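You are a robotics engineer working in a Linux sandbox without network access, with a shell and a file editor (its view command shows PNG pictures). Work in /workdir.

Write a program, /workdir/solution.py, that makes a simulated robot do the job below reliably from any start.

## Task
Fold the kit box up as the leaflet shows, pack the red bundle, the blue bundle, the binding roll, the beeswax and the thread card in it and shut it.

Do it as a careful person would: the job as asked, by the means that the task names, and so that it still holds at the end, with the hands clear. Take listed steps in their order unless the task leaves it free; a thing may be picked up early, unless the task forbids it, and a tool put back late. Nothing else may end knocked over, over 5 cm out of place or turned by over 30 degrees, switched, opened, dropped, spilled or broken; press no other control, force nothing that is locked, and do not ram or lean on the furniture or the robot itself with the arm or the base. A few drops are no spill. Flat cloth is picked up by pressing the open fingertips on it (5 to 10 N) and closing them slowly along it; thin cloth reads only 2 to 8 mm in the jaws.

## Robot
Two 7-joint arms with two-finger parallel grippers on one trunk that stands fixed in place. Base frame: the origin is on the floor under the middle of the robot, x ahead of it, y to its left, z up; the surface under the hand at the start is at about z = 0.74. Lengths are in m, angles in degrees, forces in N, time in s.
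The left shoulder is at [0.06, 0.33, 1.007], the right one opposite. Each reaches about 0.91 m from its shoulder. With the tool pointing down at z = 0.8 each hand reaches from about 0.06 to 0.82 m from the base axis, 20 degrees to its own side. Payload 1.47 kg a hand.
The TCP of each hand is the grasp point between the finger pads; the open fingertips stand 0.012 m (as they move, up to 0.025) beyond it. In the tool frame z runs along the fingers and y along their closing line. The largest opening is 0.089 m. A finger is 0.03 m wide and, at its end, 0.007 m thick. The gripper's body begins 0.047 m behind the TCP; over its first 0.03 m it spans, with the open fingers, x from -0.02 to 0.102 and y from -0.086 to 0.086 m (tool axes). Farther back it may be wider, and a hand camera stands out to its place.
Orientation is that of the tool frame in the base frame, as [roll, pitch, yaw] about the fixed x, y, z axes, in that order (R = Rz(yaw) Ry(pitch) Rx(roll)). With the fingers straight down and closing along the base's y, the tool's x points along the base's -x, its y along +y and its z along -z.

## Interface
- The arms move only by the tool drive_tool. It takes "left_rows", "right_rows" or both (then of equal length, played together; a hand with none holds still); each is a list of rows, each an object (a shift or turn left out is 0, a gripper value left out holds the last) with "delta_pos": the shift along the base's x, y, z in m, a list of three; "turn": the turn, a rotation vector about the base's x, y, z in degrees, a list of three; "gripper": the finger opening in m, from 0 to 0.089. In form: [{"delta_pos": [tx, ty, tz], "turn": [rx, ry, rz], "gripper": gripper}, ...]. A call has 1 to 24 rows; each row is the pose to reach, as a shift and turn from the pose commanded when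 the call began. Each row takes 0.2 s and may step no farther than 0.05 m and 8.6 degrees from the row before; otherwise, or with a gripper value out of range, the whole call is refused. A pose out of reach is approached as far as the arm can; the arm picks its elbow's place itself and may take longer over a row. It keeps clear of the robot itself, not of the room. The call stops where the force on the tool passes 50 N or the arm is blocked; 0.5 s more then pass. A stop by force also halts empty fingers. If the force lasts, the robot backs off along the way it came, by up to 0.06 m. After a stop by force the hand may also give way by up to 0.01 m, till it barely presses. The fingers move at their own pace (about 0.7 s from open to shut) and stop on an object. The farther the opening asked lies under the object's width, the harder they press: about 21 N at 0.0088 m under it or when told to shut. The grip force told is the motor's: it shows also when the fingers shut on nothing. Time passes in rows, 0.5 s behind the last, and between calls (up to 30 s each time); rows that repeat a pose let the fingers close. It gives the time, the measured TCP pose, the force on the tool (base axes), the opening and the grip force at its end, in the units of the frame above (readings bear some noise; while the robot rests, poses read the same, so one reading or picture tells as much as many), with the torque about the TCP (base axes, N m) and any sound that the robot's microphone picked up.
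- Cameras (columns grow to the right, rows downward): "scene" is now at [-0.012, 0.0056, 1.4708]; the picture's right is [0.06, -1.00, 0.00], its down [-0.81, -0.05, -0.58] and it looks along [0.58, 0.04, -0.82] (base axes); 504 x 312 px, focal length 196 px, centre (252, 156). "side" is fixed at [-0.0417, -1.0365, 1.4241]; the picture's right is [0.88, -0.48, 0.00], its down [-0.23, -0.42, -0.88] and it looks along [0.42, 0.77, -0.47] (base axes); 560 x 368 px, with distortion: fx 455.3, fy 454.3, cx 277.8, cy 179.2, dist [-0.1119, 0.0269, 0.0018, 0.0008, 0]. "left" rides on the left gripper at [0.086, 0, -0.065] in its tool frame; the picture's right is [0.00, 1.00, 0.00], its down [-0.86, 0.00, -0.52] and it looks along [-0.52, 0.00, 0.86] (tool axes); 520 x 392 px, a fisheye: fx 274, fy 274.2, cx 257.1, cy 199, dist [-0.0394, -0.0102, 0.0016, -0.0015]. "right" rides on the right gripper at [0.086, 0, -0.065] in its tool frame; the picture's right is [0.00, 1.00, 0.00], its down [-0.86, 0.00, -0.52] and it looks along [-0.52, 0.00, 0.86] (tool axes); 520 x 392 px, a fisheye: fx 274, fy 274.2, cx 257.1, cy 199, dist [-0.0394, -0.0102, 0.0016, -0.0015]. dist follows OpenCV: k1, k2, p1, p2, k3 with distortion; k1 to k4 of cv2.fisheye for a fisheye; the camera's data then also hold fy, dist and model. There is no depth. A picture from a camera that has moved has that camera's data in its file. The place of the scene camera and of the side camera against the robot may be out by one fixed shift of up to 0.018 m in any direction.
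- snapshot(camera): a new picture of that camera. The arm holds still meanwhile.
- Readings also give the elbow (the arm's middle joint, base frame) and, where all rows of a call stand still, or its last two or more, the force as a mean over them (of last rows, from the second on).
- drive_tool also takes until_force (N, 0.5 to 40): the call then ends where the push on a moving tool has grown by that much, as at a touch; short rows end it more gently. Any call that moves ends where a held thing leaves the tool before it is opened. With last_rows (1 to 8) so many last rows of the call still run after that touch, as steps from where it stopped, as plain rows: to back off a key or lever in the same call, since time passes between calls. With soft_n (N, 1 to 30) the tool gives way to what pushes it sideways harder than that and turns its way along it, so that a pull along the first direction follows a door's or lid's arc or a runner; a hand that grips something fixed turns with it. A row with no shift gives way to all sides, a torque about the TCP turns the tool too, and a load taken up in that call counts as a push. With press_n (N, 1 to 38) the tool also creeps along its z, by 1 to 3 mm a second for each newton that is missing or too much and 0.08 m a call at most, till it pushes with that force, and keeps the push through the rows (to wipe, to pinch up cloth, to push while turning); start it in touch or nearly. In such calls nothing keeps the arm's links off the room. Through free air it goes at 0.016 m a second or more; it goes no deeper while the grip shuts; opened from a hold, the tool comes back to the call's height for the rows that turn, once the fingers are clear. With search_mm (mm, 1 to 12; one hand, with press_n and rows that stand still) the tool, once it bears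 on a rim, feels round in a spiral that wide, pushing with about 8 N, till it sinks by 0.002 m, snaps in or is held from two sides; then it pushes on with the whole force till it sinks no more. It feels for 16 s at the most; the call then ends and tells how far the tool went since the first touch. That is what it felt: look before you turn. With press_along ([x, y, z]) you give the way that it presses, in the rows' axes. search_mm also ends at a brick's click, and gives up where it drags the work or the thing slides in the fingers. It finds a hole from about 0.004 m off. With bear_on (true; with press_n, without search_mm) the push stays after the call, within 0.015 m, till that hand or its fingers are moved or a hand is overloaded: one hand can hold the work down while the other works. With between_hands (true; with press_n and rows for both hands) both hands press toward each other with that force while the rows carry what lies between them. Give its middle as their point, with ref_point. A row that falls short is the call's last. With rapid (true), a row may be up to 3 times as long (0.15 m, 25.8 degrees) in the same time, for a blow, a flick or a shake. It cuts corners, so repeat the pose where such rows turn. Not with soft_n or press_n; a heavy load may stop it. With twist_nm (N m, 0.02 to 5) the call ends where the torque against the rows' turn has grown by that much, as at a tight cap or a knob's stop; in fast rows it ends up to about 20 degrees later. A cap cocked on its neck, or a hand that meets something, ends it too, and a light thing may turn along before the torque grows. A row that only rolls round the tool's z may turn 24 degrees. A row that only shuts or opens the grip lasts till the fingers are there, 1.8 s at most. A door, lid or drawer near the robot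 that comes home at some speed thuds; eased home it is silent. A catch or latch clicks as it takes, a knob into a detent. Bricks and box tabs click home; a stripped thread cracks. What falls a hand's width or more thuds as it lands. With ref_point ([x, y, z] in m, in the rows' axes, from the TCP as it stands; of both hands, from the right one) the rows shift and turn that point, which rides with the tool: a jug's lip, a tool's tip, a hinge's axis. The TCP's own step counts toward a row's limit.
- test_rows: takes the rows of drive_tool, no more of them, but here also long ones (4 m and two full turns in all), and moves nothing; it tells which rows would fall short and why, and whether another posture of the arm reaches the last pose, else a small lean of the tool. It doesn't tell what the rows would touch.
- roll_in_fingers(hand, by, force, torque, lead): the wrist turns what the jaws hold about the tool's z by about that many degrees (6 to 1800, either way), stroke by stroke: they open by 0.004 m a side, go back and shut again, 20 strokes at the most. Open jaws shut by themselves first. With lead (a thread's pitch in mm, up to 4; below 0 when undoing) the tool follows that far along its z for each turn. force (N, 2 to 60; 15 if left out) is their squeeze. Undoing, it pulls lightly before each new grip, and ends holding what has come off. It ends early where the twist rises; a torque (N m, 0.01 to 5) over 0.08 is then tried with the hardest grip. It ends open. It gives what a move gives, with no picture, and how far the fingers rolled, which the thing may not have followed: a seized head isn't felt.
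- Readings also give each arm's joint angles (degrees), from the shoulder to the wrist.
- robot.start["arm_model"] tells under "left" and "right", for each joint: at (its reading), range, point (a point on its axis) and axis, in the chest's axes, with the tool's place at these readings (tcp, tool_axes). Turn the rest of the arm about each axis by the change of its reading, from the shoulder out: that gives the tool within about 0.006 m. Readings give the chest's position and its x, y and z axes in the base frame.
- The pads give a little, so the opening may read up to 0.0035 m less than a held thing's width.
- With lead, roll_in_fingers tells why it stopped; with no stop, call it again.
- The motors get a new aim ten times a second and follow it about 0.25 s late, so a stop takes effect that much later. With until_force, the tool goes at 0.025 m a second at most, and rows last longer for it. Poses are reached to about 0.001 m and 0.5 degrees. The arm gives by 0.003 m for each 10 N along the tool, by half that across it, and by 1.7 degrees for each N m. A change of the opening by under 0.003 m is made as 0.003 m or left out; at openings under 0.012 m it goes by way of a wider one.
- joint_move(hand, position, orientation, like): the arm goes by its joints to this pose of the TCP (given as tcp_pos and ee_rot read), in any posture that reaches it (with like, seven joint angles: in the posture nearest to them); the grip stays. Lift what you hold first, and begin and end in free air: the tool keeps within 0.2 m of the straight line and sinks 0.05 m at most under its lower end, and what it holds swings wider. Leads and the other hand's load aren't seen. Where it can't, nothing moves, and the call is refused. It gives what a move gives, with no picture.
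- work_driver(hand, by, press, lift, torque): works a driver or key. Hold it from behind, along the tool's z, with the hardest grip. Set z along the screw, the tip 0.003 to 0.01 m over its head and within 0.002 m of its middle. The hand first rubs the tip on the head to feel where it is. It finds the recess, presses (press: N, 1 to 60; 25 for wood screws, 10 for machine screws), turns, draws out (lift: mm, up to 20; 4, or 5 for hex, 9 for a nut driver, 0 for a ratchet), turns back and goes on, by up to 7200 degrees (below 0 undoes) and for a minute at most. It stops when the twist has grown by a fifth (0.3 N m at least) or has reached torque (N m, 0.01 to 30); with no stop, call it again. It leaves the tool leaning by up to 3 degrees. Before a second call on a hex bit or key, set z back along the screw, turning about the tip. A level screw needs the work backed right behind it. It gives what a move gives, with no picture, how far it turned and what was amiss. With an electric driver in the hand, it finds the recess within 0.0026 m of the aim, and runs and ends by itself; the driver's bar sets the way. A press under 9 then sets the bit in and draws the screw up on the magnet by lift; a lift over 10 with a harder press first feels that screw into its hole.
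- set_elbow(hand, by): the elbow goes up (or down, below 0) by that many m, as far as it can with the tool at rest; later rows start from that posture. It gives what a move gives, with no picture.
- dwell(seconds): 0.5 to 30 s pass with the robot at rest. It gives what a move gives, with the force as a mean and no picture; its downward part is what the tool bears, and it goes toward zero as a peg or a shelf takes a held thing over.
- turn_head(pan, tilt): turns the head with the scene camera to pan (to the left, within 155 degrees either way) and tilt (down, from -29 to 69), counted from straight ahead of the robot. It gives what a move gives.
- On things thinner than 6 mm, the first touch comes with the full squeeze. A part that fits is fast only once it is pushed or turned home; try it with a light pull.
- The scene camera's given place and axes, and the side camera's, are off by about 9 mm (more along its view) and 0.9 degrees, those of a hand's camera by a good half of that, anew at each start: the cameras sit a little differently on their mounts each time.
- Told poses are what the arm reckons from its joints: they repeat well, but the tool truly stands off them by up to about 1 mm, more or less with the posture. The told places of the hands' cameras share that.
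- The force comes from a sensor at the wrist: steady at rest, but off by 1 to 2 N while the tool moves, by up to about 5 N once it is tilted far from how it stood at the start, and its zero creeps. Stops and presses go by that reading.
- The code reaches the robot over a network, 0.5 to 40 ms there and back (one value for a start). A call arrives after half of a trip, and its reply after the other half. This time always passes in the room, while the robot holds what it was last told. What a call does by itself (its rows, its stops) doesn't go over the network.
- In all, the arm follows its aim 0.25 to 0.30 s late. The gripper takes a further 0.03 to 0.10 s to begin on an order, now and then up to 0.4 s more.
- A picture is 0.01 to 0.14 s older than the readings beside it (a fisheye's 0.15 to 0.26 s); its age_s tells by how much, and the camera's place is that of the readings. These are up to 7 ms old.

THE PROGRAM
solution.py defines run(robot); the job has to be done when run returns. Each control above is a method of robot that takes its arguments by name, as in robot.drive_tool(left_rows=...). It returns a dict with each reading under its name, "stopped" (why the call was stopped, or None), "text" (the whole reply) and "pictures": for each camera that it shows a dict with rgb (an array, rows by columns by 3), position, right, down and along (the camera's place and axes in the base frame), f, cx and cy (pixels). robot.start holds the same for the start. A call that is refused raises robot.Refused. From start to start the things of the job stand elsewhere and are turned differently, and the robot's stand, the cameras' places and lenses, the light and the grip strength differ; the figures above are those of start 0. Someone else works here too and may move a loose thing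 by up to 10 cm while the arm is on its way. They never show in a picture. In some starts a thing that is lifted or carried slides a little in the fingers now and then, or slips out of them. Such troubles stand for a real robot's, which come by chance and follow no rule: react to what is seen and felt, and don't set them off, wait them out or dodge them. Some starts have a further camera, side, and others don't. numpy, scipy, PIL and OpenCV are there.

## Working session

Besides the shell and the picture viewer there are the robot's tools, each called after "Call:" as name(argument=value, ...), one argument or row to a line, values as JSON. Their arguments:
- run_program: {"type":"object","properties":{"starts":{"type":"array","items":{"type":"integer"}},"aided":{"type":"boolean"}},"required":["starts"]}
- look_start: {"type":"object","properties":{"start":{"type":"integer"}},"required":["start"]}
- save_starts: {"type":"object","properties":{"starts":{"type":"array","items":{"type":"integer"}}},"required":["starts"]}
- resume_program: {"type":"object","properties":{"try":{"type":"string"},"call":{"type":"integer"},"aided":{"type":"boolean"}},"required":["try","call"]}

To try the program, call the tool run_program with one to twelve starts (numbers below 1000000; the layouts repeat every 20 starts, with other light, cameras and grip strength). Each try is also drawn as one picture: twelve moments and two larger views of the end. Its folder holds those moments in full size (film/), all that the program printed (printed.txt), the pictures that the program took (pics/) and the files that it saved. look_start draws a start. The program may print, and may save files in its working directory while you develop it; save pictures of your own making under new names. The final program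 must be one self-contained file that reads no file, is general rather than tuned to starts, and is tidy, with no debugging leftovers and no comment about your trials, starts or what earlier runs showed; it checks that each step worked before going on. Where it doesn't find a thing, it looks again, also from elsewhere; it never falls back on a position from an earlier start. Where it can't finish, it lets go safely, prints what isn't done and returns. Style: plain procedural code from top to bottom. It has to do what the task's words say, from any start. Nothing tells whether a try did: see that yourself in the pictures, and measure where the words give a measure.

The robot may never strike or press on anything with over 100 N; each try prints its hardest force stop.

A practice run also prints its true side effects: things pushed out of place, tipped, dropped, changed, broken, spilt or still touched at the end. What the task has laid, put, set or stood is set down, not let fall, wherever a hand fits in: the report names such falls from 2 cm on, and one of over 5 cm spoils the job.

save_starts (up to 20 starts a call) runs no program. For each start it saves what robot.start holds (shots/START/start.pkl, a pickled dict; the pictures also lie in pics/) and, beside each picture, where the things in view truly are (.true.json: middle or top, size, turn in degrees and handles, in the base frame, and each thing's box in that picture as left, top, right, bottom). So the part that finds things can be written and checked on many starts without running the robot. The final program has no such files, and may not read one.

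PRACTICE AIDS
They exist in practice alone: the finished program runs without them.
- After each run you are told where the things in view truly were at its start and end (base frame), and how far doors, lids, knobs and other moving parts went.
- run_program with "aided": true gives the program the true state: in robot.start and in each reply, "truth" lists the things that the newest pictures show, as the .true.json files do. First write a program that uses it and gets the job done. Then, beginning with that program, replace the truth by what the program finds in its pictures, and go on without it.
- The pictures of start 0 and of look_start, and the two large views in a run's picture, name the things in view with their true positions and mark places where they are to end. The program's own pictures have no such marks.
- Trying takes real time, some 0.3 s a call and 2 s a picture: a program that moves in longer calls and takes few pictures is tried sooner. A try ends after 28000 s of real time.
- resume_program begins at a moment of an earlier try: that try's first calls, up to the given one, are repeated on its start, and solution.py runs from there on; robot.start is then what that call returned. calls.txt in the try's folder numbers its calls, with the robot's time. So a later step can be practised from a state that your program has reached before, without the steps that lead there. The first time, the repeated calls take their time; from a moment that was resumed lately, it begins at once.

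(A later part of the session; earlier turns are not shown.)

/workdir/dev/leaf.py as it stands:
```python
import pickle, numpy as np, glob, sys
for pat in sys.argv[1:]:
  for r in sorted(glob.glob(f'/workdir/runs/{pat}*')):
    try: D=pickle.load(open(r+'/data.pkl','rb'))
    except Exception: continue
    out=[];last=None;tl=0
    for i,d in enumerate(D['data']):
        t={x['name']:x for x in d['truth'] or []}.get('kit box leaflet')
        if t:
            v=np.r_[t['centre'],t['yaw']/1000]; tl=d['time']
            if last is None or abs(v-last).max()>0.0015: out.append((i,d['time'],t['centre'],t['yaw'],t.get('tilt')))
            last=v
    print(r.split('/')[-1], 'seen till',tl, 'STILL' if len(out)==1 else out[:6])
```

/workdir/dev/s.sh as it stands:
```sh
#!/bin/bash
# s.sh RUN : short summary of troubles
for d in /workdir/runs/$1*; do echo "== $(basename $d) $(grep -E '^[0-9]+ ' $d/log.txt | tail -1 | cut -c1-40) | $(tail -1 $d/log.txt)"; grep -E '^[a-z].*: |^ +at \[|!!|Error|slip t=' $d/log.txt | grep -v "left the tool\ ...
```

Call:
run_program(
  starts=[1110,1111,1112,1113,1114,1115,1116,1117,1118,1119],
  aided=true,
)

```text
start 1110: the program ran to its end; ended at 1047 s after 679 calls; force stops 0; side effects: none; picture: runs/075_start1110/film.png
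truly, at the start (base frame, m): kit box middle [0.456, 0.128, 0.741], turned -178.0 degrees; red bundle middle [0.43, 0.529, 0.749], turned 47.0 degrees; kit box inside top [0.456, 0.126, 0.743], turned -178.0 degrees; blue bundle middle [0.576, 0.409, 0.749], turned -71.0 degrees; binding roll middle [0.372, -0.24, 0.75], turned 61.0 degrees; beeswax middle [0.458, -0.32, 0.749], turned 51.0 degrees; thread card middle [0.651, -0.17, 0.748], turned -69.0 degrees; kit box lid middle [0.464, -0.108, 0.741], turned to 0.0 degrees (shut 90.0, open 0.0); kit box right lid wing middle [0.358, -0.115, 0.741], turned to 0.0 degrees (shut 90.0, open 0.0); kit box lid flap middle [0.468, -0.219, 0.741], turned to 0.0 degrees (shut 90.0, open 0.0); kit box left front ear middle [0.567, 0.254, 0.741], turned to -0.0 degrees (shut 90.0, open 0.0); kit box left lid wing middle [0.57, -0.108, 0.741], turned to 0.0 degrees (shut 90.0, open 0.0); kit box inner wall middle [0.45, 0.303, 0.741], turned to 0.0 degrees (shut 90.0, open 0.0); kit box wall top middle [0.451, 0.276, 0.741], turned to -0.0 degrees (shut 90.0, open 0.0); kit box back wall middle [0.46, 0.007, 0.741], turned to -0.0 degrees (shut 90.0, open 0.0); kit box front wall middle [0.452, 0.249, 0.741], turned to -0.0 degrees (shut 90.0, open 0.0)
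truly, at the end (base frame, m): kit box middle [0.497, 0.075, 0.741], turned -178.0 degrees; red bundle middle [0.542, 0.034, 0.752], turned -87.0 degrees; kit box inside top [0.497, 0.073, 0.743], turned -178.0 degrees; blue bundle middle [0.466, 0.067, 0.752], turned 3.0 degrees; binding roll middle [0.458, 0.009, 0.753], turned 131.0 degrees; beeswax middle [0.453, 0.125, 0.752], turned 152.0 degrees; thread card middle [0.537, 0.119, 0.751], turned 2.0 degrees; kit box lid middle [0.497, 0.068, 0.79], turned to 92.4 degrees (shut 90.0, open 0.0); kit box left lid wing middle [0.584, 0.074, 0.771], turned to 87.7 degrees (shut 90.0, open 0.0); kit box wall top middle [0.493, 0.168, 0.79], turned to 87.2 degrees (shut 90.0, open 0.0); kit box left side middle [0.588, 0.078, 0.766], turned to 89.2 degrees (shut 90.0, open 0.0); kit box lid flap middle [0.494, 0.16, 0.771], turned to 87.1 degrees (shut 90.0, open 0.0); kit box left back ear middle [0.565, -0.016, 0.766], turned to 89.4 degrees (shut 90.0, open 0.0); kit box left front ear middle [0.556, 0.17, 0.766], turned to 89.6 degrees (shut 90.0, open 0.0); kit box inner wall middle [0.493, 0.165, 0.766], turned to 92.0 degrees (shut 90.0, open 0.0); kit box back wall middle [0.5, -0.023, 0.766], turned to 87.3 degrees (shut 90.0, open 0.0)
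truly, parts that move: kit box lid turns from 90 (shut) to 0 (open) degrees: 0 at the start, -3.3 to 92.4 on the way, 92.4 at the end; kit box right lid wing turns from 90 (shut) to 0 (open) degrees: 0 at the start, 0 to 152.1 on the way, 89.5 at the end; kit box lid flap turns from 90 (shut) to 0 (open) degrees: 0 at the start, 0 to 120.5 on the way, 87.1 at the end; kit box left front ear turns from 90 (shut) to 0 (open) degrees: -0 at the start, -11.3 to 151.8 on the way, 89.6 at the end; kit box left lid wing turns from 90 (shut) to 0 (open) degrees: 0 at the start, 0 to 146.6 on the way, 87.7 at the end; kit box inner wall turns from 90 (shut) to 0 (open) degrees: 0 at the start, 0 to 123.4 on the way, 92 at the end; kit box wall top turns from 90 (shut) to 0 (open) degrees: -0 at the start, -0 to 88.6 on the way, 87.2 at the end; kit box back wall turns from 90 (shut) to 0 (open) degrees: -0 at the start, -0.8 to 90.5 on the way, 87.3 at the end

start 1111: the program ran to its end; ended at 1230 s after 810 calls; force stops 1, the hardest at 50 N; side effects: none; picture: runs/075_start1111/film.png
truly, at the start (base frame, m): kit box middle [0.431, 0.145, 0.741], turned -169.0 degrees; red bundle middle [0.456, 0.516, 0.749], turned 104.0 degrees; kit box inside top [0.431, 0.144, 0.743], turned -169.0 degrees; blue bundle middle [0.575, 0.35, 0.749], turned -24.0 degrees; binding roll middle [0.317, -0.363, 0.75], turned -162.0 degrees; beeswax middle [0.518, -0.34, 0.749], turned -38.0 degrees; thread card middle [0.301, -0.201, 0.748], turned -11.0 degrees; kit box front wall middle [0.408, 0.264, 0.741], turned to -0.0 degrees (shut 90.0, open 0.0); kit box wall top middle [0.403, 0.291, 0.741], turned to -0.0 degrees (shut 90.0, open 0.0);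 kit box inner wall middle [0.398, 0.318, 0.741], turned to 0.0 degrees (shut 90.0, open 0.0); kit box left front ear middle [0.521, 0.287, 0.741], turned to -0.0 degrees (shut 90.0, open 0.0); kit box lid middle [0.474, -0.087, 0.741], turned to 0.0 degrees (shut 90.0, open 0.0); kit box lid flap middle [0.495, -0.196, 0.741], turned to 0.0 degrees (shut 90.0, open 0.0); kit box right lid wing middle [0.371, -0.109, 0.741], turned to 0.0 degrees (shut 90.0, open 0.0); kit box left side middle [0.544, 0.167, 0.741], turned to 0.0 degrees (shut 90.0, open 0.0); kit box right front ear middle [0.294, 0.244, 0.741], turned to -0.0 degrees (shut 90.0, open 0.0)
truly, at the end (base frame, m): kit box middle [0.479, 0.083, 0.741], turned -177.0 degrees; red bundle middle [0.526, 0.044, 0.752], turned 93.0 degrees; kit box inside top [0.479, 0.081, 0.743], turned -177.0 degrees; blue bundle middle [0.447, 0.073, 0.752], turned 3.0 degrees; binding roll middle [0.442, 0.02, 0.753], turned -86.0 degrees; beeswax middle [0.436, 0.132, 0.752], turned 33.0 degrees; thread card middle [0.52, 0.129, 0.751], turned 3.0 degrees; kit box lid middle [0.48, 0.076, 0.789], turned to 91.8 degrees (shut 90.0, open 0.0); kit box left lid wing middle [0.567, 0.084, 0.77], turned to 87.7 degrees (shut 90.0, open 0.0); kit box wall top middle [0.475, 0.176, 0.79], turned to 86.7 degrees (shut 90.0, open 0.0); kit box left side middle [0.571, 0.087, 0.766], turned to 89.2 degrees (shut 90.0, open 0.0); kit box left back ear middle [0.548, -0.007, 0.766], turned to 90.0 degrees (shut 90.0, open 0.0); kit box lid flap middle [0.475, 0.168, 0.769], turned to 88.0 degrees (shut 90.0, open 0.0); kit box left front ear middle [0.538, 0.179, 0.766], turned to 89.6 degrees (shut 90.0, open 0.0); kit box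 inner wall middle [0.475, 0.172, 0.766], turned to 92.4 degrees (shut 90.0, open 0.0); kit box back wall middle [0.484, -0.015, 0.766], turned to 88.4 degrees (shut 90.0, open 0.0)
truly, parts that move: kit box front wall turns from 90 (shut) to 0 (open) degrees: -0 at the start, -0 to 91 on the way, 89.4 at the end; kit box wall top turns from 90 (shut) to 0 (open) degrees: -0 at the start, -0.1 to 88.1 on the way, 86.7 at the end; kit box inner wall turns from 90 (shut) to 0 (open) degrees: 0 at the start, 0 to 124.9 on the way, 92.4 at the end; kit box left front ear turns from 90 (shut) to 0 (open) degrees: -0 at the start, -16.7 to 153.1 on the way, 89.6 at the end; kit box lid turns from 90 (shut) to 0 (open) degrees: 0 at the start, -0.1 to 91.8 on the way, 91.8 at the end; kit box lid flap turns from 90 (shut) to 0 (open) degrees: 0 at the start, 0 to 125.5 on the way, 88 at the end; kit box right lid wing turns from 90 (shut) to 0 (open) degrees: 0 at the start, 0 to 150.4 on the way, 88.7 at the end; kit box left side turns from 90 (shut) to 0 (open) degrees: 0 at the start, 0 to 142.1 on the way, 89.2 at the end

start 1112: the program ran to its end; ended at 1098 s after 717 calls; force stops 0; side effects: none; picture: runs/075_start1112/film.png
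truly, at the start (base frame, m): kit box middle [0.525, 0.018, 0.741], turned 20.0 degrees; red bundle middle [0.428, 0.453, 0.749], turned -141.0 degrees; kit box inside top [0.524, 0.02, 0.743], turned 20.0 degrees; blue bundle middle [0.678, 0.504, 0.749], turned -109.0 degrees; binding roll middle [0.712, -0.183, 0.75], turned 115.0 degrees; beeswax middle [0.573, -0.255, 0.749], turned 169.0 degrees; thread card middle [0.37, -0.237, 0.748], turned 124.0 degrees; kit box lid middle [0.444, 0.241, 0.741], turned to 0.0 degrees (shut 90.0, open 0.0); kit box right lid wing middle [0.543, 0.28, 0.741], turned to 0.0 degrees (shut 90.0, open 0.0); kit box lid flap middle [0.407, 0.345, 0.741], turned to 0.0 degrees (shut 90.0, open 0.0); kit box left lid wing middle [0.344, 0.208, 0.741], turned to 0.0 degrees (shut 90.0, open 0.0); kit box back wall middle [0.484, 0.132, 0.741], turned to -0.0 degrees (shut 90.0, open 0.0); kit box left front ear middle [0.458, -0.136, 0.741], turned to -0.0 degrees (shut 90.0, open 0.0); kit box right back ear middle [0.593, 0.171, 0.741], turned to 0.0 degrees (shut 90.0, open 0.0); kit box left side middle [0.416, -0.021, 0.741], turned to 0.0 degrees (shut 90.0, open 0.0); kit box left back ear middle [0.375, 0.092, 0.741], turned to 0.0 degrees (shut 90.0, open 0.0)
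truly, at the end (base frame, m): kit box middle [0.495, -0.081, 0.741], turned -2.0 degrees; red bundle middle [0.541, -0.042, 0.752], turned 88.0 degrees; kit box inside top [0.495, -0.079, 0.743], turned -2.0 degrees; blue bundle middle [0.466, -0.073, 0.752], turned 178.0 degrees; binding roll middle [0.457, -0.015, 0.753], turned -173.0 degrees; beeswax middle [0.454, -0.128, 0.752], turned -92.0 degrees; thread card middle [0.537, -0.127, 0.751], turned 179.0 degrees; kit box lid middle [0.495, -0.074, 0.79], turned to 92.1 degrees (shut 90.0, open 0.0); kit box right lid wing middle [0.583, -0.08, 0.772], turned to 87.6 degrees (shut 90.0, open 0.0); kit box wall top middle [0.491, -0.174, 0.79], turned to 86.9 degrees (shut 90.0, open 0.0); kit box right side middle [0.587, -0.084, 0.766], turned to 89.1 degrees (shut 90.0, open 0.0); kit box lid flap middle [0.492, -0.166, 0.772], turned to 87.4 degrees (shut 90.0, open 0.0); kit box right back ear middle [0.563, 0.01, 0.766], turned to 89.4 degrees (shut 90.0, open 0.0); kit box right front ear middle [0.554, -0.177, 0.766], turned to 89.6 degrees (shut 90.0, open 0.0); kit box inner wall middle [0.492, -0.171, 0.766], turned to 92.3 degrees (shut 90.0, open 0.0); kit box back wall middle [0.498, 0.017, 0.766], turned to 87.3 degrees (shut 90.0, open 0.0)
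truly, parts that move: kit box lid turns from 90 (shut) to 0 (open) degrees: 0 at the start, -3.3 to 92.1 on the way, 92.1 at the end; kit box right lid wing turns from 90 (shut) to 0 (open) degrees: 0 at the start, 0 to 147 on the way, 87.6 at the end; kit box lid flap turns from 90 (shut) to 0 (open) degrees: 0 at the start, 0 to 118.6 on the way, 87.4 at the end; kit box left lid wing turns from 90 (shut) to 0 (open) degrees: 0 at the start, 0 to 149.9 on the way, 88.5 at the end; kit box back wall turns from 90 (shut) to 0 (open) degrees: -0 at the start, -0.3 to 90.5 on the way, 87.3 at the end; kit box left front ear turns from 90 (shut) to 0 (open) degrees: -0 at the start, -17 to 155.9 on the way, 89.6 at the end; kit box right back ear turns from 90 (shut) to 0 (open) degrees: 0 at the start, -9.2 to 152.4 on the way, 89.4 at the end; kit box left side turns from 90 (shut) to 0 (open) degrees: 0 at the start, 0 to 142.1 on the way, 89.1 at the end

start 1113: the program ran to its end; ended at 1205 s after 789 calls; force stops 0; side effects: none; picture: runs/075_start1113/film.png
truly, at the start (base frame, m): kit box middle [0.609, 0.256, 0.741], turned -166.0 degrees; red bundle middle [0.677, 0.597, 0.749], turned -114.0 degrees; kit box inside top [0.609, 0.254, 0.743], turned -166.0 degrees; blue bundle middle [0.53, 0.572, 0.749], turned 109.0 degrees; binding roll middle [0.431, 0.063, 0.75], turned -60.0 degrees; beeswax middle [0.529, -0.28, 0.749], turned -159.0 degrees; thread card middle [0.691, -0.244, 0.748], turned 96.0 degrees; kit box right front ear middle [0.467, 0.346, 0.741], turned to -0.0 degrees (shut 90.0, open 0.0); kit box right lid wing middle [0.566, -0.003, 0.741], turned to 0.0 degrees (shut 90.0, open 0.0); kit box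 inner wall middle [0.566, 0.425, 0.741], turned to 0.0 degrees (shut 90.0, open 0.0); kit box wall top middle [0.572, 0.399, 0.741], turned to -0.0 degrees (shut 90.0, open 0.0); kit box front wall middle [0.579, 0.373, 0.741], turned to -0.0 degrees (shut 90.0, open 0.0); kit box right side middle [0.497, 0.227, 0.741], turned to 0.0 degrees (shut 90.0, open 0.0); kit box right back ear middle [0.527, 0.111, 0.741], turned to 0.0 degrees (shut 90.0, open 0.0); kit box lid middle [0.667, 0.027, 0.741], turned to 0.0 degrees (shut 90.0, open 0.0); kit box lid flap middle [0.695, -0.081, 0.741], turned to 0.0 degrees (shut 90.0, open 0.0)
truly, at the end (base frame, m): kit box middle [0.54, 0.082, 0.741], turned -177.0 degrees; red bundle middle [0.585, 0.039, 0.752], turned 93.0 degrees; kit box inside top [0.54, 0.08, 0.743], turned -177.0 degrees; blue bundle middle [0.507, 0.075, 0.752], turned -177.0 degrees; binding roll middle [0.501, 0.019, 0.753], turned -111.0 degrees; beeswax middle [0.494, 0.132, 0.752], turned -88.0 degrees; thread card middle [0.579, 0.128, 0.751], turned -177.0 degrees; kit box lid middle [0.54, 0.075, 0.789], turned to 92.8 degrees (shut 90.0, open 0.0); kit box wall top middle [0.535, 0.175, 0.79], turned to 87.0 degrees (shut 90.0, open 0.0); kit box left lid wing middle [0.628, 0.082, 0.77], turned to 87.8 degrees (shut 90.0, open 0.0); kit box left side middle [0.631, 0.087, 0.766], turned to 89.2 degrees (shut 90.0, open 0.0); kit box lid flap middle [0.536, 0.167, 0.769], turned to 86.8 degrees (shut 90.0, open 0.0); kit box left back ear middle [0.609, -0.008, 0.766], turned to 89.4 degrees (shut 90.0, open 0.0); kit box left front ear middle [0.598, 0.178, 0.766], turned to 89.6 degrees (shut 90.0, open 0.0); kit box inner wall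 middle [0.535, 0.172, 0.766], turned to 92.1 degrees (shut 90.0, open 0.0); kit box back wall middle [0.545, -0.016, 0.766], turned to 87.4 degrees (shut 90.0, open 0.0)
truly, parts that move: kit box right front ear turns from 90 (shut) to 0 (open) degrees: -0 at the start, -11.8 to 155.4 on the way, 89.6 at the end; kit box right lid wing turns from 90 (shut) to 0 (open) degrees: 0 at the start, 0 to 148.5 on the way, 87.9 at the end; kit box inner wall turns from 90 (shut) to 0 (open) degrees: 0 at the start, 0 to 124.1 on the way, 92.1 at the end; kit box wall top turns from 90 (shut) to 0 (open) degrees: -0 at the start, -0.1 to 88.6 on the way, 87 at the end; kit box front wall turns from 90 (shut) to 0 (open) degrees: -0 at the start, -0 to 90.6 on the way, 89.4 at the end; kit box right side turns from 90 (shut) to 0 (open) degrees: 0 at the start, 0 to 140.2 on the way, 89.2 at the end; kit box right back ear turns from 90 (shut) to 0 (open) degrees: 0 at the start, -11.8 to 154.6 on the way, 89.4 at the end; kit box lid turns from 90 (shut) to 0 (open) degrees: 0 at the start, 0 to 92.8 on the way, 92.8 at the end

start 1114: the program ran to its end; ended at 1630 s after 1125 calls; force stops 0; side effects: none; picture: runs/075_start1114/film.png
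truly, at the start (base frame, m): kit box middle [0.542, -0.059, 0.741], turned 167.0 degrees; red bundle middle [0.523, 0.254, 0.749], turned -155.0 degrees; kit box inside top [0.542, -0.061, 0.743], turned 167.0 degrees; blue bundle middle [0.716, 0.241, 0.749], turned 159.0 degrees; binding roll middle [0.537, -0.489, 0.75], turned 179.0 degrees; beeswax middle [0.689, -0.311, 0.749], turned 17.0 degrees; thread card middle [0.771, -0.338, 0.748], turned -76.0 degrees; kit box right front ear middle [0.456, 0.086, 0.741], turned to -0.0 degrees (shut 90.0, open 0.0); kit box right side middle [0.429, -0.033, 0.741], turned to 0.0 degrees (shut 90.0, open 0.0); kit box front wall middle [0.569, 0.059, 0.741], turned to -0.0 degrees (shut 90.0, open 0.0); kit box wall top middle [0.575, 0.086, 0.741], turned to -0.0 degrees (shut 90.0, open 0.0); kit box inner wall middle [0.581, 0.112, 0.741], turned to 0.0 degrees (shut 90.0, open 0.0); kit box right back ear middle [0.403, -0.151, 0.741], turned to 0.0 degrees (shut 90.0, open 0.0); kit box lid flap middle [0.465, -0.398, 0.741], turned to 0.0 degrees (shut 90.0, open 0.0)
truly, at the end (base frame, m): kit box middle [0.494, 0.078, 0.741], turned -177.0 degrees; red bundle middle [0.543, 0.072, 0.752], turned 99.0 degrees; kit box inside top [0.494, 0.076, 0.743], turned -177.0 degrees; blue bundle middle [0.465, 0.068, 0.752], turned -178.0 degrees; binding roll middle [0.457, 0.016, 0.753], turned -74.0 degrees; beeswax middle [0.452, 0.129, 0.752], turned -147.0 degrees; thread card middle [0.535, 0.131, 0.761], turned 9.0 degrees; kit box lid middle [0.494, 0.071, 0.791], turned to 91.8 degrees (shut 90.0, open 0.0); kit box left lid wing middle [0.582, 0.079, 0.772], turned to 87.6 degrees (shut 90.0, open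 0.0); kit box wall top middle [0.489, 0.171, 0.79], turned to 86.8 degrees (shut 90.0, open 0.0); kit box left side middle [0.585, 0.082, 0.766], turned to 89.1 degrees (shut 90.0, open 0.0); kit box lid flap middle [0.49, 0.163, 0.772], turned to 87.7 degrees (shut 90.0, open 0.0); kit box left front ear middle [0.552, 0.174, 0.766], turned to 89.6 degrees (shut 90.0, open 0.0); kit box left back ear middle [0.563, -0.012, 0.766], turned to 89.5 degrees (shut 90.0, open 0.0); kit box inner wall middle [0.489, 0.168, 0.766], turned to 92.3 degrees (shut 90.0, open 0.0); kit box front wall middle [0.489, 0.175, 0.766], turned to 89.4 degrees (shut 90.0, open 0.0)
truly, parts that move: kit box right front ear turns from 90 (shut) to 0 (open) degrees: -0 at the start, -16.8 to 155.9 on the way, 89.6 at the end; kit box right side turns from 90 (shut) to 0 (open) degrees: 0 at the start, 0 to 142.1 on the way, 89.1 at the end; kit box front wall turns from 90 (shut) to 0 (open) degrees: -0 at the start, -0 to 91.2 on the way, 89.4 at the end; kit box wall top turns from 90 (shut) to 0 (open) degrees: -0 at the start, -0 to 88.2 on the way, 86.8 at the end; kit box inner wall turns from 90 (shut) to 0 (open) degrees: 0 at the start, 0 to 124.9 on the way, 92.3 at the end; kit box right back ear turns from 90 (shut) to 0 (open) degrees: 0 at the start, -16.8 to 153.6 on the way, 89.4 at the end; kit box lid flap turns from 90 (shut) to 0 (open) degrees: 0 at the start, 0 to 124.5 on the way, 87.7 at the end; kit box lid turns from 90 (shut) to 0 (open) degrees: 0 at the start, -3.1 to 91.8 on the way, 91.8 at the end

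start 1115: the program ran to its end; ended at 1141 s after 751 calls; force stops 0; side effects: none; picture: runs/075_start1115/film.png
truly, at the start (base frame, m): kit box middle [0.486, 0.068, 0.741], turned -148.0 degrees; red bundle middle [0.452, 0.376, 0.749], turned -144.0 degrees; kit box inside top [0.487, 0.067, 0.743], turned -148.0 degrees; blue bundle middle [0.73, 0.441, 0.749], turned 164.0 degrees; binding roll middle [0.387, -0.212, 0.75], turned 142.0 degrees; beeswax middle [0.736, -0.386, 0.749], turned 102.0 degrees; thread card middle [0.595, -0.391, 0.748], turned -89.0 degrees; kit box left front ear middle [0.52, 0.233, 0.741], turned to -0.0 degrees (shut 90.0, open 0.0); kit box front wall middle [0.423, 0.171, 0.741], turned to -0.0 degrees (shut 90.0, open 0.0); kit box wall top middle [0.408, 0.194, 0.741], turned to -0.0 degrees (shut 90.0, open 0.0); kit box inner wall middle [0.394, 0.217, 0.741], turned to 0.0 degrees (shut 90.0, open 0.0); kit box left side middle [0.585, 0.129, 0.741], turned to 0.0 degrees (shut 90.0, open 0.0); kit box right front ear middle [0.324, 0.112, 0.741], turned to -0.0 degrees (shut 90.0, open 0.0); kit box right back ear middle [0.451, -0.095, 0.741], turned to 0.0 degrees (shut 90.0, open 0.0); kit box right lid wing middle [0.522, -0.191, 0.741], turned to 0.0 degrees (shut 90.0, open 0.0); kit box right side middle [0.388, 0.008, 0.741], turned to 0.0 degrees (shut 90.0, open 0.0)
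truly, at the end (base frame, m): kit box middle [0.509, 0.082, 0.741], turned -178.0 degrees; red bundle middle [0.554, 0.041, 0.752], turned 93.0 degrees; kit box inside top [0.509, 0.08, 0.743], turned -178.0 degrees; blue bundle middle [0.476, 0.074, 0.752], turned -177.0 degrees; binding roll middle [0.471, 0.015, 0.753], turned -147.0 degrees; beeswax middle [0.464, 0.129, 0.752], turned -147.0 degrees; thread card middle [0.55, 0.125, 0.751], turned 2.0 degrees; kit box lid middle [0.51, 0.075, 0.789], turned to 92.6 degrees (shut 90.0, open 0.0); kit box wall top middle [0.505, 0.175, 0.79], turned to 87.0 degrees (shut 90.0, open 0.0); kit box left lid wing middle [0.597, 0.081, 0.77], turned to 87.7 degrees (shut 90.0, open 0.0); kit box left side middle [0.601, 0.085, 0.766], turned to 89.2 degrees (shut 90.0, open 0.0); kit box lid flap middle [0.506, 0.167, 0.769], turned to 87.0 degrees (shut 90.0, open 0.0); kit box left back ear middle [0.578, -0.009, 0.766], turned to 89.6 degrees (shut 90.0, open 0.0); kit box left front ear middle [0.568, 0.178, 0.766], turned to 89.6 degrees (shut 90.0, open 0.0); kit box inner wall middle [0.505, 0.171, 0.766], turned to 92.1 degrees (shut 90.0, open 0.0); kit box back wall middle [0.514, -0.016, 0.766], turned to 87.5 degrees (shut 90.0, open 0.0)
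truly, parts that move: kit box left front ear turns from 90 (shut) to 0 (open) degrees: -0 at the start, -11.5 to 151.8 on the way, 89.6 at the end; kit box front wall turns from 90 (shut) to 0 (open) degrees: -0 at the start, -0 to 91 on the way, 89.4 at the end; kit box wall top turns from 90 (shut) to 0 (open) degrees: -0 at the start, -0.1 to 88.5 on the way, 87 at the end; kit box inner wall turns from 90 (shut) to 0 (open) degrees: 0 at the start, 0 to 124.6 on the way, 92.1 at the end; kit box left side turns from 90 (shut) to 0 (open) degrees: 0 at the start, 0 to 140 on the way, 89.2 at the end; kit box right front ear turns from 90 (shut) to 0 (open) degrees: -0 at the start, -20.6 to 155.4 on the way, 89.6 at the end; kit box right back ear turns from 90 (shut) to 0 (open) degrees: 0 at the start, -20.6 to 154 on the way, 89.6 at the end; kit box right lid wing turns from 90 (shut) to 0 (open) degrees: 0 at the start, 0 to 152.2 on the way, 89.3 at the end

start 1116: the program ran to its end; ended at 1056 s after 705 calls; force stops 0; side effects: none; picture: runs/075_start1116/film.png
truly, at the start (base frame, m): kit box middle [0.35, 0.05, 0.741], turned -174.0 degrees; red bundle middle [0.464, 0.353, 0.749], turned 133.0 degrees; kit box inside top [0.35, 0.048, 0.743], turned -174.0 degrees; blue bundle middle [0.674, 0.315, 0.749], turned -120.0 degrees; binding roll middle [0.287, -0.365, 0.75], turned -51.0 degrees; beeswax middle [0.527, -0.44, 0.749], turned -117.0 degrees; thread card middle [0.403, -0.452, 0.748], turned 108.0 degrees; kit box left front ear middle [0.453, 0.183, 0.741], turned to -0.0 degrees (shut 90.0, open 0.0); kit box front wall middle [0.338, 0.17, 0.741], turned to -0.0 degrees (shut 90.0, open 0.0);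 kit box left side middle [0.465, 0.061, 0.741], turned to 0.0 degrees (shut 90.0, open 0.0); kit box wall top middle [0.336, 0.197, 0.741], turned to -0.0 degrees (shut 90.0, open 0.0); kit box inner wall middle [0.333, 0.224, 0.741], turned to 0.0 degrees (shut 90.0, open 0.0); kit box right front ear middle [0.223, 0.16, 0.741], turned to -0.0 degrees (shut 90.0, open 0.0); kit box left back ear middle [0.477, -0.059, 0.741], turned to 0.0 degrees (shut 90.0, open 0.0); kit box lid flap middle [0.384, -0.296, 0.741], turned to 0.0 degrees (shut 90.0, open 0.0); kit box lid middle [0.373, -0.185, 0.741], turned to 0.0 degrees (shut 90.0, open 0.0)
truly, at the end (base frame, m): kit box middle [0.413, 0.09, 0.741], turned -180.0 degrees; red bundle middle [0.457, 0.048, 0.752], turned 90.0 degrees; kit box inside top [0.413, 0.088, 0.743], turned -180.0 degrees; blue bundle middle [0.38, 0.083, 0.752], turned -179.0 degrees; binding roll middle [0.372, 0.025, 0.753], turned 43.0 degrees; beeswax middle [0.37, 0.14, 0.752], turned -30.0 degrees; thread card middle [0.454, 0.135, 0.751], turned -179.0 degrees; kit box lid middle [0.413, 0.083, 0.79], turned to 92.3 degrees (shut 90.0, open 0.0); kit box wall top middle [0.412, 0.183, 0.79], turned to 87.6 degrees (shut 90.0, open 0.0); kit box left lid wing middle [0.5, 0.086, 0.771], turned to 87.7 degrees (shut 90.0, open 0.0); kit box left side middle [0.504, 0.09, 0.766], turned to 89.2 degrees (shut 90.0, open 0.0); kit box lid flap middle [0.412, 0.175, 0.771], turned to 87.3 degrees (shut 90.0, open 0.0); kit box left front ear middle [0.475, 0.183, 0.766], turned to 89.6 degrees (shut 90.0, open 0.0); kit box left back ear middle [0.478, -0.004, 0.766], turned to 89.5 degrees (shut 90.0, open 0.0); kit box inner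 wall middle [0.412, 0.179, 0.766], turned to 91.5 degrees (shut 90.0, open 0.0); kit box front wall middle [0.412, 0.187, 0.766], turned to 89.4 degrees (shut 90.0, open 0.0)
truly, parts that move: kit box left front ear turns from 90 (shut) to 0 (open) degrees: -0 at the start, -10.9 to 152 on the way, 89.6 at the end; kit box front wall turns from 90 (shut) to 0 (open) degrees: -0 at the start, -0 to 90.6 on the way, 89.4 at the end; kit box left side turns from 90 (shut) to 0 (open) degrees: 0 at the start, 0 to 139.7 on the way, 89.2 at the end; kit box wall top turns from 90 (shut) to 0 (open) degrees: -0 at the start, -0.1 to 88.7 on the way, 87.6 at the end; kit box inner wall turns from 90 (shut) to 0 (open) degrees: 0 at the start, 0 to 122.8 on the way, 91.5 at the end; kit box right front ear turns from 90 (shut) to 0 (open) degrees: -0 at the start, -16.9 to 153.7 on the way, 89.6 at the end; kit box left back ear turns from 90 (shut) to 0 (open) degrees: 0 at the start, -10.9 to 151.5 on the way, 89.5 at the end; kit box lid flap turns from 90 (shut) to 0 (open) degrees: 0 at the start, 0 to 127.1 on the way, 87.3 at the end

start 1117: the program ran to its end; ended at 1077 s after 695 calls; force stops 0; side effects: none; picture: runs/075_start1117/film.png
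truly, at the start (base frame, m): kit box middle [0.556, 0.305, 0.741], turned -176.0 degrees; red bundle middle [0.417, 0.625, 0.749], turned -149.0 degrees; kit box inside top [0.556, 0.303, 0.743], turned -176.0 degrees; blue bundle middle [0.737, 0.598, 0.749], turned -148.0 degrees; binding roll middle [0.575, -0.175, 0.75], turned 109.0 degrees; beeswax middle [0.479, -0.192, 0.749], turned 123.0 degrees; thread card middle [0.404, -0.067, 0.748], turned 36.0 degrees; kit box right lid wing middle [0.467, 0.059, 0.741], turned to 0.0 degrees (shut 90.0, open 0.0); kit box lid flap middle [0.58, -0.041, 0.741], turned to 0.0 degrees (shut 90.0, open 0.0); kit box lid middle [0.572, 0.069, 0.741], turned to 0.0 degrees (shut 90.0, open 0.0); kit box right front ear middle [0.432, 0.419, 0.741], turned to -0.0 degrees (shut 90.0, open 0.0); kit box right back ear middle [0.449, 0.177, 0.741], turned to 0.0 degrees (shut 90.0, open 0.0); kit box front wall middle [0.547, 0.426, 0.741], turned to -0.0 degrees (shut 90.0, open 0.0); kit box right side middle [0.44, 0.297, 0.741], turned to 0.0 degrees (shut 90.0, open 0.0); kit box wall top middle [0.545, 0.453, 0.741], turned to -0.0 degrees (shut 90.0, open 0.0); kit box inner wall middle [0.544, 0.48, 0.741], turned to 0.0 degrees (shut 90.0, open 0.0)
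truly, at the end (base frame, m): kit box middle [0.493, 0.085, 0.741], turned -178.0 degrees; red bundle middle [0.54, 0.046, 0.752], turned 92.0 degrees; kit box inside top [0.493, 0.083, 0.743], turned -178.0 degrees; blue bundle middle [0.461, 0.076, 0.752], turned -178.0 degrees; binding roll middle [0.456, 0.024, 0.753], turned -178.0 degrees; beeswax middle [0.451, 0.138, 0.752], turned -148.0 degrees; thread card middle [0.535, 0.13, 0.751], turned -178.0 degrees; kit box lid middle [0.493, 0.078, 0.79], turned to 92.3 degrees (shut 90.0, open 0.0); kit box left lid wing middle [0.581, 0.084, 0.771], turned to 87.7 degrees (shut 90.0, open 0.0); kit box wall top middle [0.49, 0.178, 0.79], turned to 87.9 degrees (shut 90.0, open 0.0); kit box left side middle [0.585, 0.088, 0.766], turned to 89.2 degrees (shut 90.0, open 0.0); kit box lid flap middle [0.49, 0.17, 0.771], turned to 87.3 degrees (shut 90.0, open 0.0); kit box left back ear middle [0.561, -0.006, 0.766], turned to 89.4 degrees (shut 90.0, open 0.0); kit box left front ear middle [0.552, 0.18, 0.766], turned to 89.6 degrees (shut 90.0, open 0.0); kit box inner wall middle [0.49, 0.174, 0.766], turned to 91.2 degrees (shut 90.0, open 0.0); kit box back wall middle [0.497, -0.013, 0.766], turned to 87.3 degrees (shut 90.0, open 0.0)
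truly, parts that move: kit box right lid wing turns from 90 (shut) to 0 (open) degrees: 0 at the start, 0 to 151.8 on the way, 89.2 at the end; kit box lid flap turns from 90 (shut) to 0 (open) degrees: 0 at the start, 0 to 121.3 on the way, 87.3 at the end; kit box lid turns from 90 (shut) to 0 (open) degrees: 0 at the start, -0.2 to 92.3 on the way, 92.3 at the end; kit box right front ear turns from 90 (shut) to 0 (open) degrees: -0 at the start, -13.2 to 153.6 on the way, 89.6 at the end; kit box right back ear turns from 90 (shut) to 0 (open) degrees: 0 at the start, -13.2 to 153.9 on the way, 89.4 at the end; kit box front wall turns from 90 (shut) to 0 (open) degrees: -0 at the start, -0 to 90.6 on the way, 89.4 at the end; kit box right side turns from 90 (shut) to 0 (open) degrees: 0 at the start, 0 to 140.8 on the way, 89.2 at the end; kit box wall top turns from 90 (shut) to 0 (open) degrees: -0 at the start, -0.1 to 89.3 on the way, 87.9 at the end

start 1118: the program ran to its end; ended at 1029 s after 660 calls; force stops 0; side effects: none; picture: runs/075_start1118/film.png
truly, at the start (base frame, m): kit box middle [0.439, 0.126, 0.741], turned -170.0 degrees; red bundle middle [0.36, 0.615, 0.749], turned -134.0 degrees; kit box inside top [0.439, 0.124, 0.743], turned -170.0 degrees; blue bundle middle [0.477, 0.48, 0.749], turned -56.0 degrees; binding roll middle [0.417, -0.323, 0.75], turned 3.0 degrees; beeswax middle [0.685, -0.126, 0.749], turned -13.0 degrees; thread card middle [0.682, -0.223, 0.748], turned -155.0 degrees; kit box inner wall middle [0.408, 0.298, 0.741], turned to 0.0 degrees (shut 90.0, open 0.0); kit box left front ear middle [0.531, 0.267, 0.741], turned to -0.0 degrees (shut 90.0, open 0.0); kit box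 wall top middle [0.412, 0.271, 0.741], turned to -0.0 degrees (shut 90.0, open 0.0); kit box front wall middle [0.417, 0.244, 0.741], turned to -0.0 degrees (shut 90.0, open 0.0); kit box right back ear middle [0.347, -0.013, 0.741], turned to 0.0 degrees (shut 90.0, open 0.0); kit box left side middle [0.553, 0.146, 0.741], turned to 0.0 degrees (shut 90.0, open 0.0); kit box right lid wing middle [0.378, -0.129, 0.741], turned to 0.0 degrees (shut 90.0, open 0.0); kit box back wall middle [0.461, 0.007, 0.741], turned to -0.0 degrees (shut 90.0, open 0.0); kit box right front ear middle [0.303, 0.225, 0.741], turned to -0.0 degrees (shut 90.0, open 0.0)
truly, at the end (base frame, m): kit box middle [0.479, 0.079, 0.741], turned -176.0 degrees; red bundle middle [0.526, 0.042, 0.752], turned 93.0 degrees; kit box inside top [0.479, 0.077, 0.743], turned -176.0 degrees; blue bundle middle [0.449, 0.069, 0.752], turned 4.0 degrees; binding roll middle [0.441, 0.015, 0.753], turned 91.0 degrees; beeswax middle [0.434, 0.126, 0.752], turned -26.0 degrees; thread card middle [0.519, 0.125, 0.751], turned 4.0 degrees; kit box lid middle [0.479, 0.072, 0.791], turned to 91.5 degrees (shut 90.0, open 0.0); kit box left lid wing middle [0.567, 0.081, 0.773], turned to 87.6 degrees (shut 90.0, open 0.0); kit box wall top middle [0.473, 0.172, 0.79], turned to 86.0 degrees (shut 90.0, open 0.0); kit box left side middle [0.57, 0.084, 0.766], turned to 89.1 degrees (shut 90.0, open 0.0); kit box lid flap middle [0.473, 0.164, 0.774], turned to 87.9 degrees (shut 90.0, open 0.0); kit box left front ear middle [0.535, 0.176, 0.766], turned to 89.6 degrees (shut 90.0, open 0.0); kit box left back ear middle [0.549, -0.011, 0.766], turned to 89.4 degrees (shut 90.0, open 0.0); kit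 box inner wall middle [0.473, 0.168, 0.766], turned to 93.1 degrees (shut 90.0, open 0.0); kit box front wall middle [0.473, 0.175, 0.766], turned to 89.4 degrees (shut 90.0, open 0.0)
truly, parts that move: kit box inner wall turns from 90 (shut) to 0 (open) degrees: 0 at the start, 0 to 123.6 on the way, 93.1 at the end; kit box left front ear turns from 90 (shut) to 0 (open) degrees: -0 at the start, -10.5 to 151.5 on the way, 89.6 at the end; kit box wall top turns from 90 (shut) to 0 (open) degrees: -0 at the start, -0.1 to 87.4 on the way, 86 at the end; kit box front wall turns from 90 (shut) to 0 (open) degrees: -0 at the start, -0 to 90.6 on the way, 89.4 at the end; kit box right back ear turns from 90 (shut) to 0 (open) degrees: 0 at the start, -18 to 153.4 on the way, 89.4 at the end; kit box left side turns from 90 (shut) to 0 (open) degrees: 0 at the start, 0 to 139.6 on the way, 89.1 at the end; kit box right lid wing turns from 90 (shut) to 0 (open) degrees: 0 at the start, 0 to 150.9 on the way, 89 at the end; kit box back wall turns from 90 (shut) to 0 (open) degrees: -0 at the start, -0.9 to 90.5 on the way, 87.3 at the end

start 1119: the program ran to its end; ended at 1028 s after 660 calls; force stops 0; side effects: none; picture: runs/075_start1119/film.png
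truly, at the start (base frame, m): kit box middle [0.585, 0.078, 0.741], turned 170.0 degrees; red bundle middle [0.511, 0.478, 0.749], turned -170.0 degrees; kit box inside top [0.584, 0.076, 0.743], turned 170.0 degrees; blue bundle middle [0.49, 0.378, 0.749], turned -106.0 degrees; binding roll middle [0.438, -0.379, 0.75], turned 27.0 degrees; beeswax middle [0.752, -0.296, 0.749], turned 17.0 degrees; thread card middle [0.741, -0.16, 0.748], turned -177.0 degrees; kit box right lid wing middle [0.439, -0.14, 0.741], turned to 0.0 degrees (shut 90.0, open 0.0); kit box right front ear middle [0.492, 0.218, 0.741], turned to -0.0 degrees (shut 90.0, open 0.0); kit box right side middle [0.471, 0.098, 0.741], turned to 0.0 degrees (shut 90.0, open 0.0); kit box lid middle [0.544, -0.155, 0.741], turned to 0.0 degrees (shut 90.0, open 0.0); kit box lid flap middle [0.525, -0.264, 0.741], turned to 0.0 degrees (shut 90.0, open 0.0); kit box right back ear middle [0.45, -0.021, 0.741], turned to 0.0 degrees (shut 90.0, open 0.0); kit box front wall middle [0.605, 0.197, 0.741], turned to -0.0 degrees (shut 90.0, open 0.0); kit box back wall middle [0.564, -0.041, 0.741], turned to -0.0 degrees (shut 90.0, open 0.0); kit box wall top middle [0.61, 0.224, 0.741], turned to -0.0 degrees (shut 90.0, open 0.0)
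truly, at the end (base frame, m): kit box middle [0.544, 0.083, 0.741], turned -179.0 degrees; red bundle middle [0.59, 0.043, 0.752], turned 91.0 degrees; kit box inside top [0.544, 0.081, 0.743], turned -179.0 degrees; blue bundle middle [0.513, 0.076, 0.752], turned 0.0 degrees; binding roll middle [0.506, 0.022, 0.753], turned 117.0 degrees; beeswax middle [0.504, 0.136, 0.752], turned 90.0 degrees; thread card middle [0.588, 0.128, 0.751], turned -179.0 degrees; kit box lid middle [0.544, 0.076, 0.792], turned to 91.1 degrees (shut 90.0, open 0.0); kit box left lid wing middle [0.631, 0.081, 0.773], turned to 87.6 degrees (shut 90.0, open 0.0); kit box wall top middle [0.542, 0.176, 0.79], turned to 86.4 degrees (shut 90.0, open 0.0); kit box left side middle [0.635, 0.085, 0.766], turned to 89.1 degrees (shut 90.0, open 0.0); kit box lid flap middle [0.542, 0.168, 0.775], turned to 88.2 degrees (shut 90.0, open 0.0); kit box left back ear middle [0.61, -0.009, 0.766], turned to 89.4 degrees (shut 90.0, open 0.0); kit box left front ear middle [0.604, 0.178, 0.766], turned to 89.6 degrees (shut 90.0, open 0.0); kit box inner wall middle [0.542, 0.173, 0.766], turned to 92.7 degrees (shut 90.0, open 0.0); kit box back wall middle [0.545, -0.015, 0.766], turned to 87.2 degrees (shut 90.0, open 0.0)
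truly, parts that move: kit box right lid wing turns from 90 (shut) to 0 (open) degrees: 0 at the start, 0 to 149.3 on the way, 88.2 at the end; kit box right front ear turns from 90 (shut) to 0 (open) degrees: -0 at the start, -21 to 155.8 on the way, 89.6 at the end; kit box right side turns from 90 (shut) to 0 (open) degrees: 0 at the start, 0 to 143.6 on the way, 89.1 at the end; kit box lid turns from 90 (shut) to 0 (open) degrees: 0 at the start, -3.4 to 91.1 on the way, 91.1 at the end; kit box lid flap turns from 90 (shut) to 0 (open) degrees: 0 at the start, 0 to 122.3 on the way, 88.2 at the end; kit box right back ear turns from 90 (shut) to 0 (open) degrees: 0 at the start, -21 to 153 on the way, 89.4 at the end; kit box front wall turns from 90 (shut) to 0 (open) degrees: -0 at the start, -0 to 90.6 on the way, 89.4 at the end; kit box back wall turns from 90 (shut) to 0 (open) degrees: -0 at the start, -0.1 to 90.5 on the way, 87.2 at the end
```

```bash
cd /workdir; dev/s.sh 075 200; python3 dev/leaf.py 075 | grep -v "\[\]"; grep -h "^   leaflet" runs/075*/log.txt | cut -c1-100
```

```text
== 075_start1110 16 shutting the lid t=927.0 real=1458 | end 1047.1 real=1715
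== 075_start1111 16 shutting the lid t=1110.5 real=1780 | end 1230.0 real=2021
 !! 182.2 stopped in row 3 (right hand): the force on the tool passed its limit at 50 N (the readings are from []
the far side: the finger slipped off the far side
 at [<lambda>:1606, fold_side:1212, fold_up:1201, pry_up:1168] 182.2
packing the binding roll: the fingers did not get hold of the binding roll
 at [<lambda>:1615, pack:1520, put_in_box:1493, pick_up:915] 982.0
== 075_start1112 16 shutting the lid t=977.8 real=1541 | end 1097.6 real=1789
the far side: the fingers did not get hold of the beeswax
 at [clear_work_room:960, pick_up:915] 75.3
== 075_start1113 16 shutting the lid t=1084.5 real=1679 | end 1205.1 real=1923
 slip t=795.5 l [54.3 7.2 70.6] F [ 0.1 0.2 -0.1] 0.038 
packing the red bundle: the red bundle slipped out of the fingers
 at [<lambda>:1615, pack:1520, put_in_box:1502, travel:746, move:203, follow:180, play:157] 795.5
packing the thread card: the fingers did not get hold of the thread card
 at [<lambda>:1615, pack:1520, put_in_box:1493, pick_up:915] 1016.2
== 075_start1114 16 shutting the lid t=1509.1 real=2188 | end 1629.5 real=2425
packing the red bundle: the fingers did not get hold of the red bundle
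 at [<lambda>:1615, pack:1520, put_in_box:1493, pick_up:915] 789.7
 slip t=829.2 l [ 43.9 -40.4 69.4] F [-0. -0. -0.2] 0.0377 
packing the red bundle: the red bundle slipped out of the fingers
 at [<lambda>:1615, pack:1520, put_in_box:1502, travel:746, move:203, follow:180, play:157] 829.2
packing the red bundle: there is no way to grip the red bundle
 at [<lambda>:1615, pack:1520, put_in_box:1493, pick_up:901, find_grip:895] 1083.6
packing the red bundle: the fingers did not get hold of the red bundle
 at [<lambda>:1615, pack:1520, put_in_box:1493, pick_up:915] 1117.5
packing the thread card: the thread card came down on something
 at [<lambda>:1615, pack:1520, put_in_box:1503, set_down:927] 1281.4
packing the thread card: the thread card came down on something
 at [<lambda>:1615, pack:1520, put_in_box:1503, set_down:927] 1343.8
packing the thread card: the thread card came down on something
 at [<lambda>:1615, pack:1520, put_in_box:1503, set_down:927] 1407.4
== 075_start1115 16 shutting the lid t=1019.9 real=1636 | end 1140.5 real=1875
the near side: the finger slipped off the near side
 at [<lambda>:1607, fold_side:1212, fold_up:1201, pry_up:1168] 223.8
packing the thread card: the fingers did not get hold of the thread card
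 at [<lambda>:1615, pack:1520, put_in_box:1493, pick_up:915] 954.6
== 075_start1116 16 shutting the lid t=935.8 real=1559 | end 1056.0 real=1814
== 075_start1117 16 shutting the lid t=955.3 real=1567 | end 1077.3 real=1825
== 075_start1118 16 shutting the lid t=907.6 real=1475 | end 1028.6 real=1745
== 075_start1119 16 shutting the lid t=904.6 real=1467 | end 1028.2 real=1734
075_start1110 seen till 90.8 STILL
075_start1111 seen till 940.4 STILL
075_start1112 seen till 555.5 STILL
075_start1114 seen till 1450.0 STILL
075_start1115 seen till 850.2 STILL
075_start1116 seen till 774.0 STILL
075_start1118 seen till 839.6 STILL
075_start1119 seen till 114.1 STILL
   leaflet namespace(place=array([0.8636, 0.0484]), turn=8.0) 0.328
   leaflet namespace(place=array([0.7784, 0.1834]), turn=2.0) 0.252
   leaflet namespace(place=array([0.8705, 0.073 ]), turn=0.0) 0.324
   leaflet namespace(place=array([0.917 , 0.1491]), turn=6.0) 0.376
   leaflet namespace(place=array([ 0.8154, -0.0466]), turn=2.0) 0.324
   leaflet namespace(place=array([0.8753, 0.0817]), turn=4.0) 0.324
   leaflet namespace(place=array([ 0.6774, -0.0814]), turn=-2.0) 0.236
   leaflet namespace(place=array([0.8846, 0.1416]), turn=-8.0) 0.324
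   leaflet namespace(place=array([0.796 , 0.1502]), turn=-10.0) 0.276
   leaflet namespace(place=array([0.8778, 0.1698]), turn=18.0) 0.376
```

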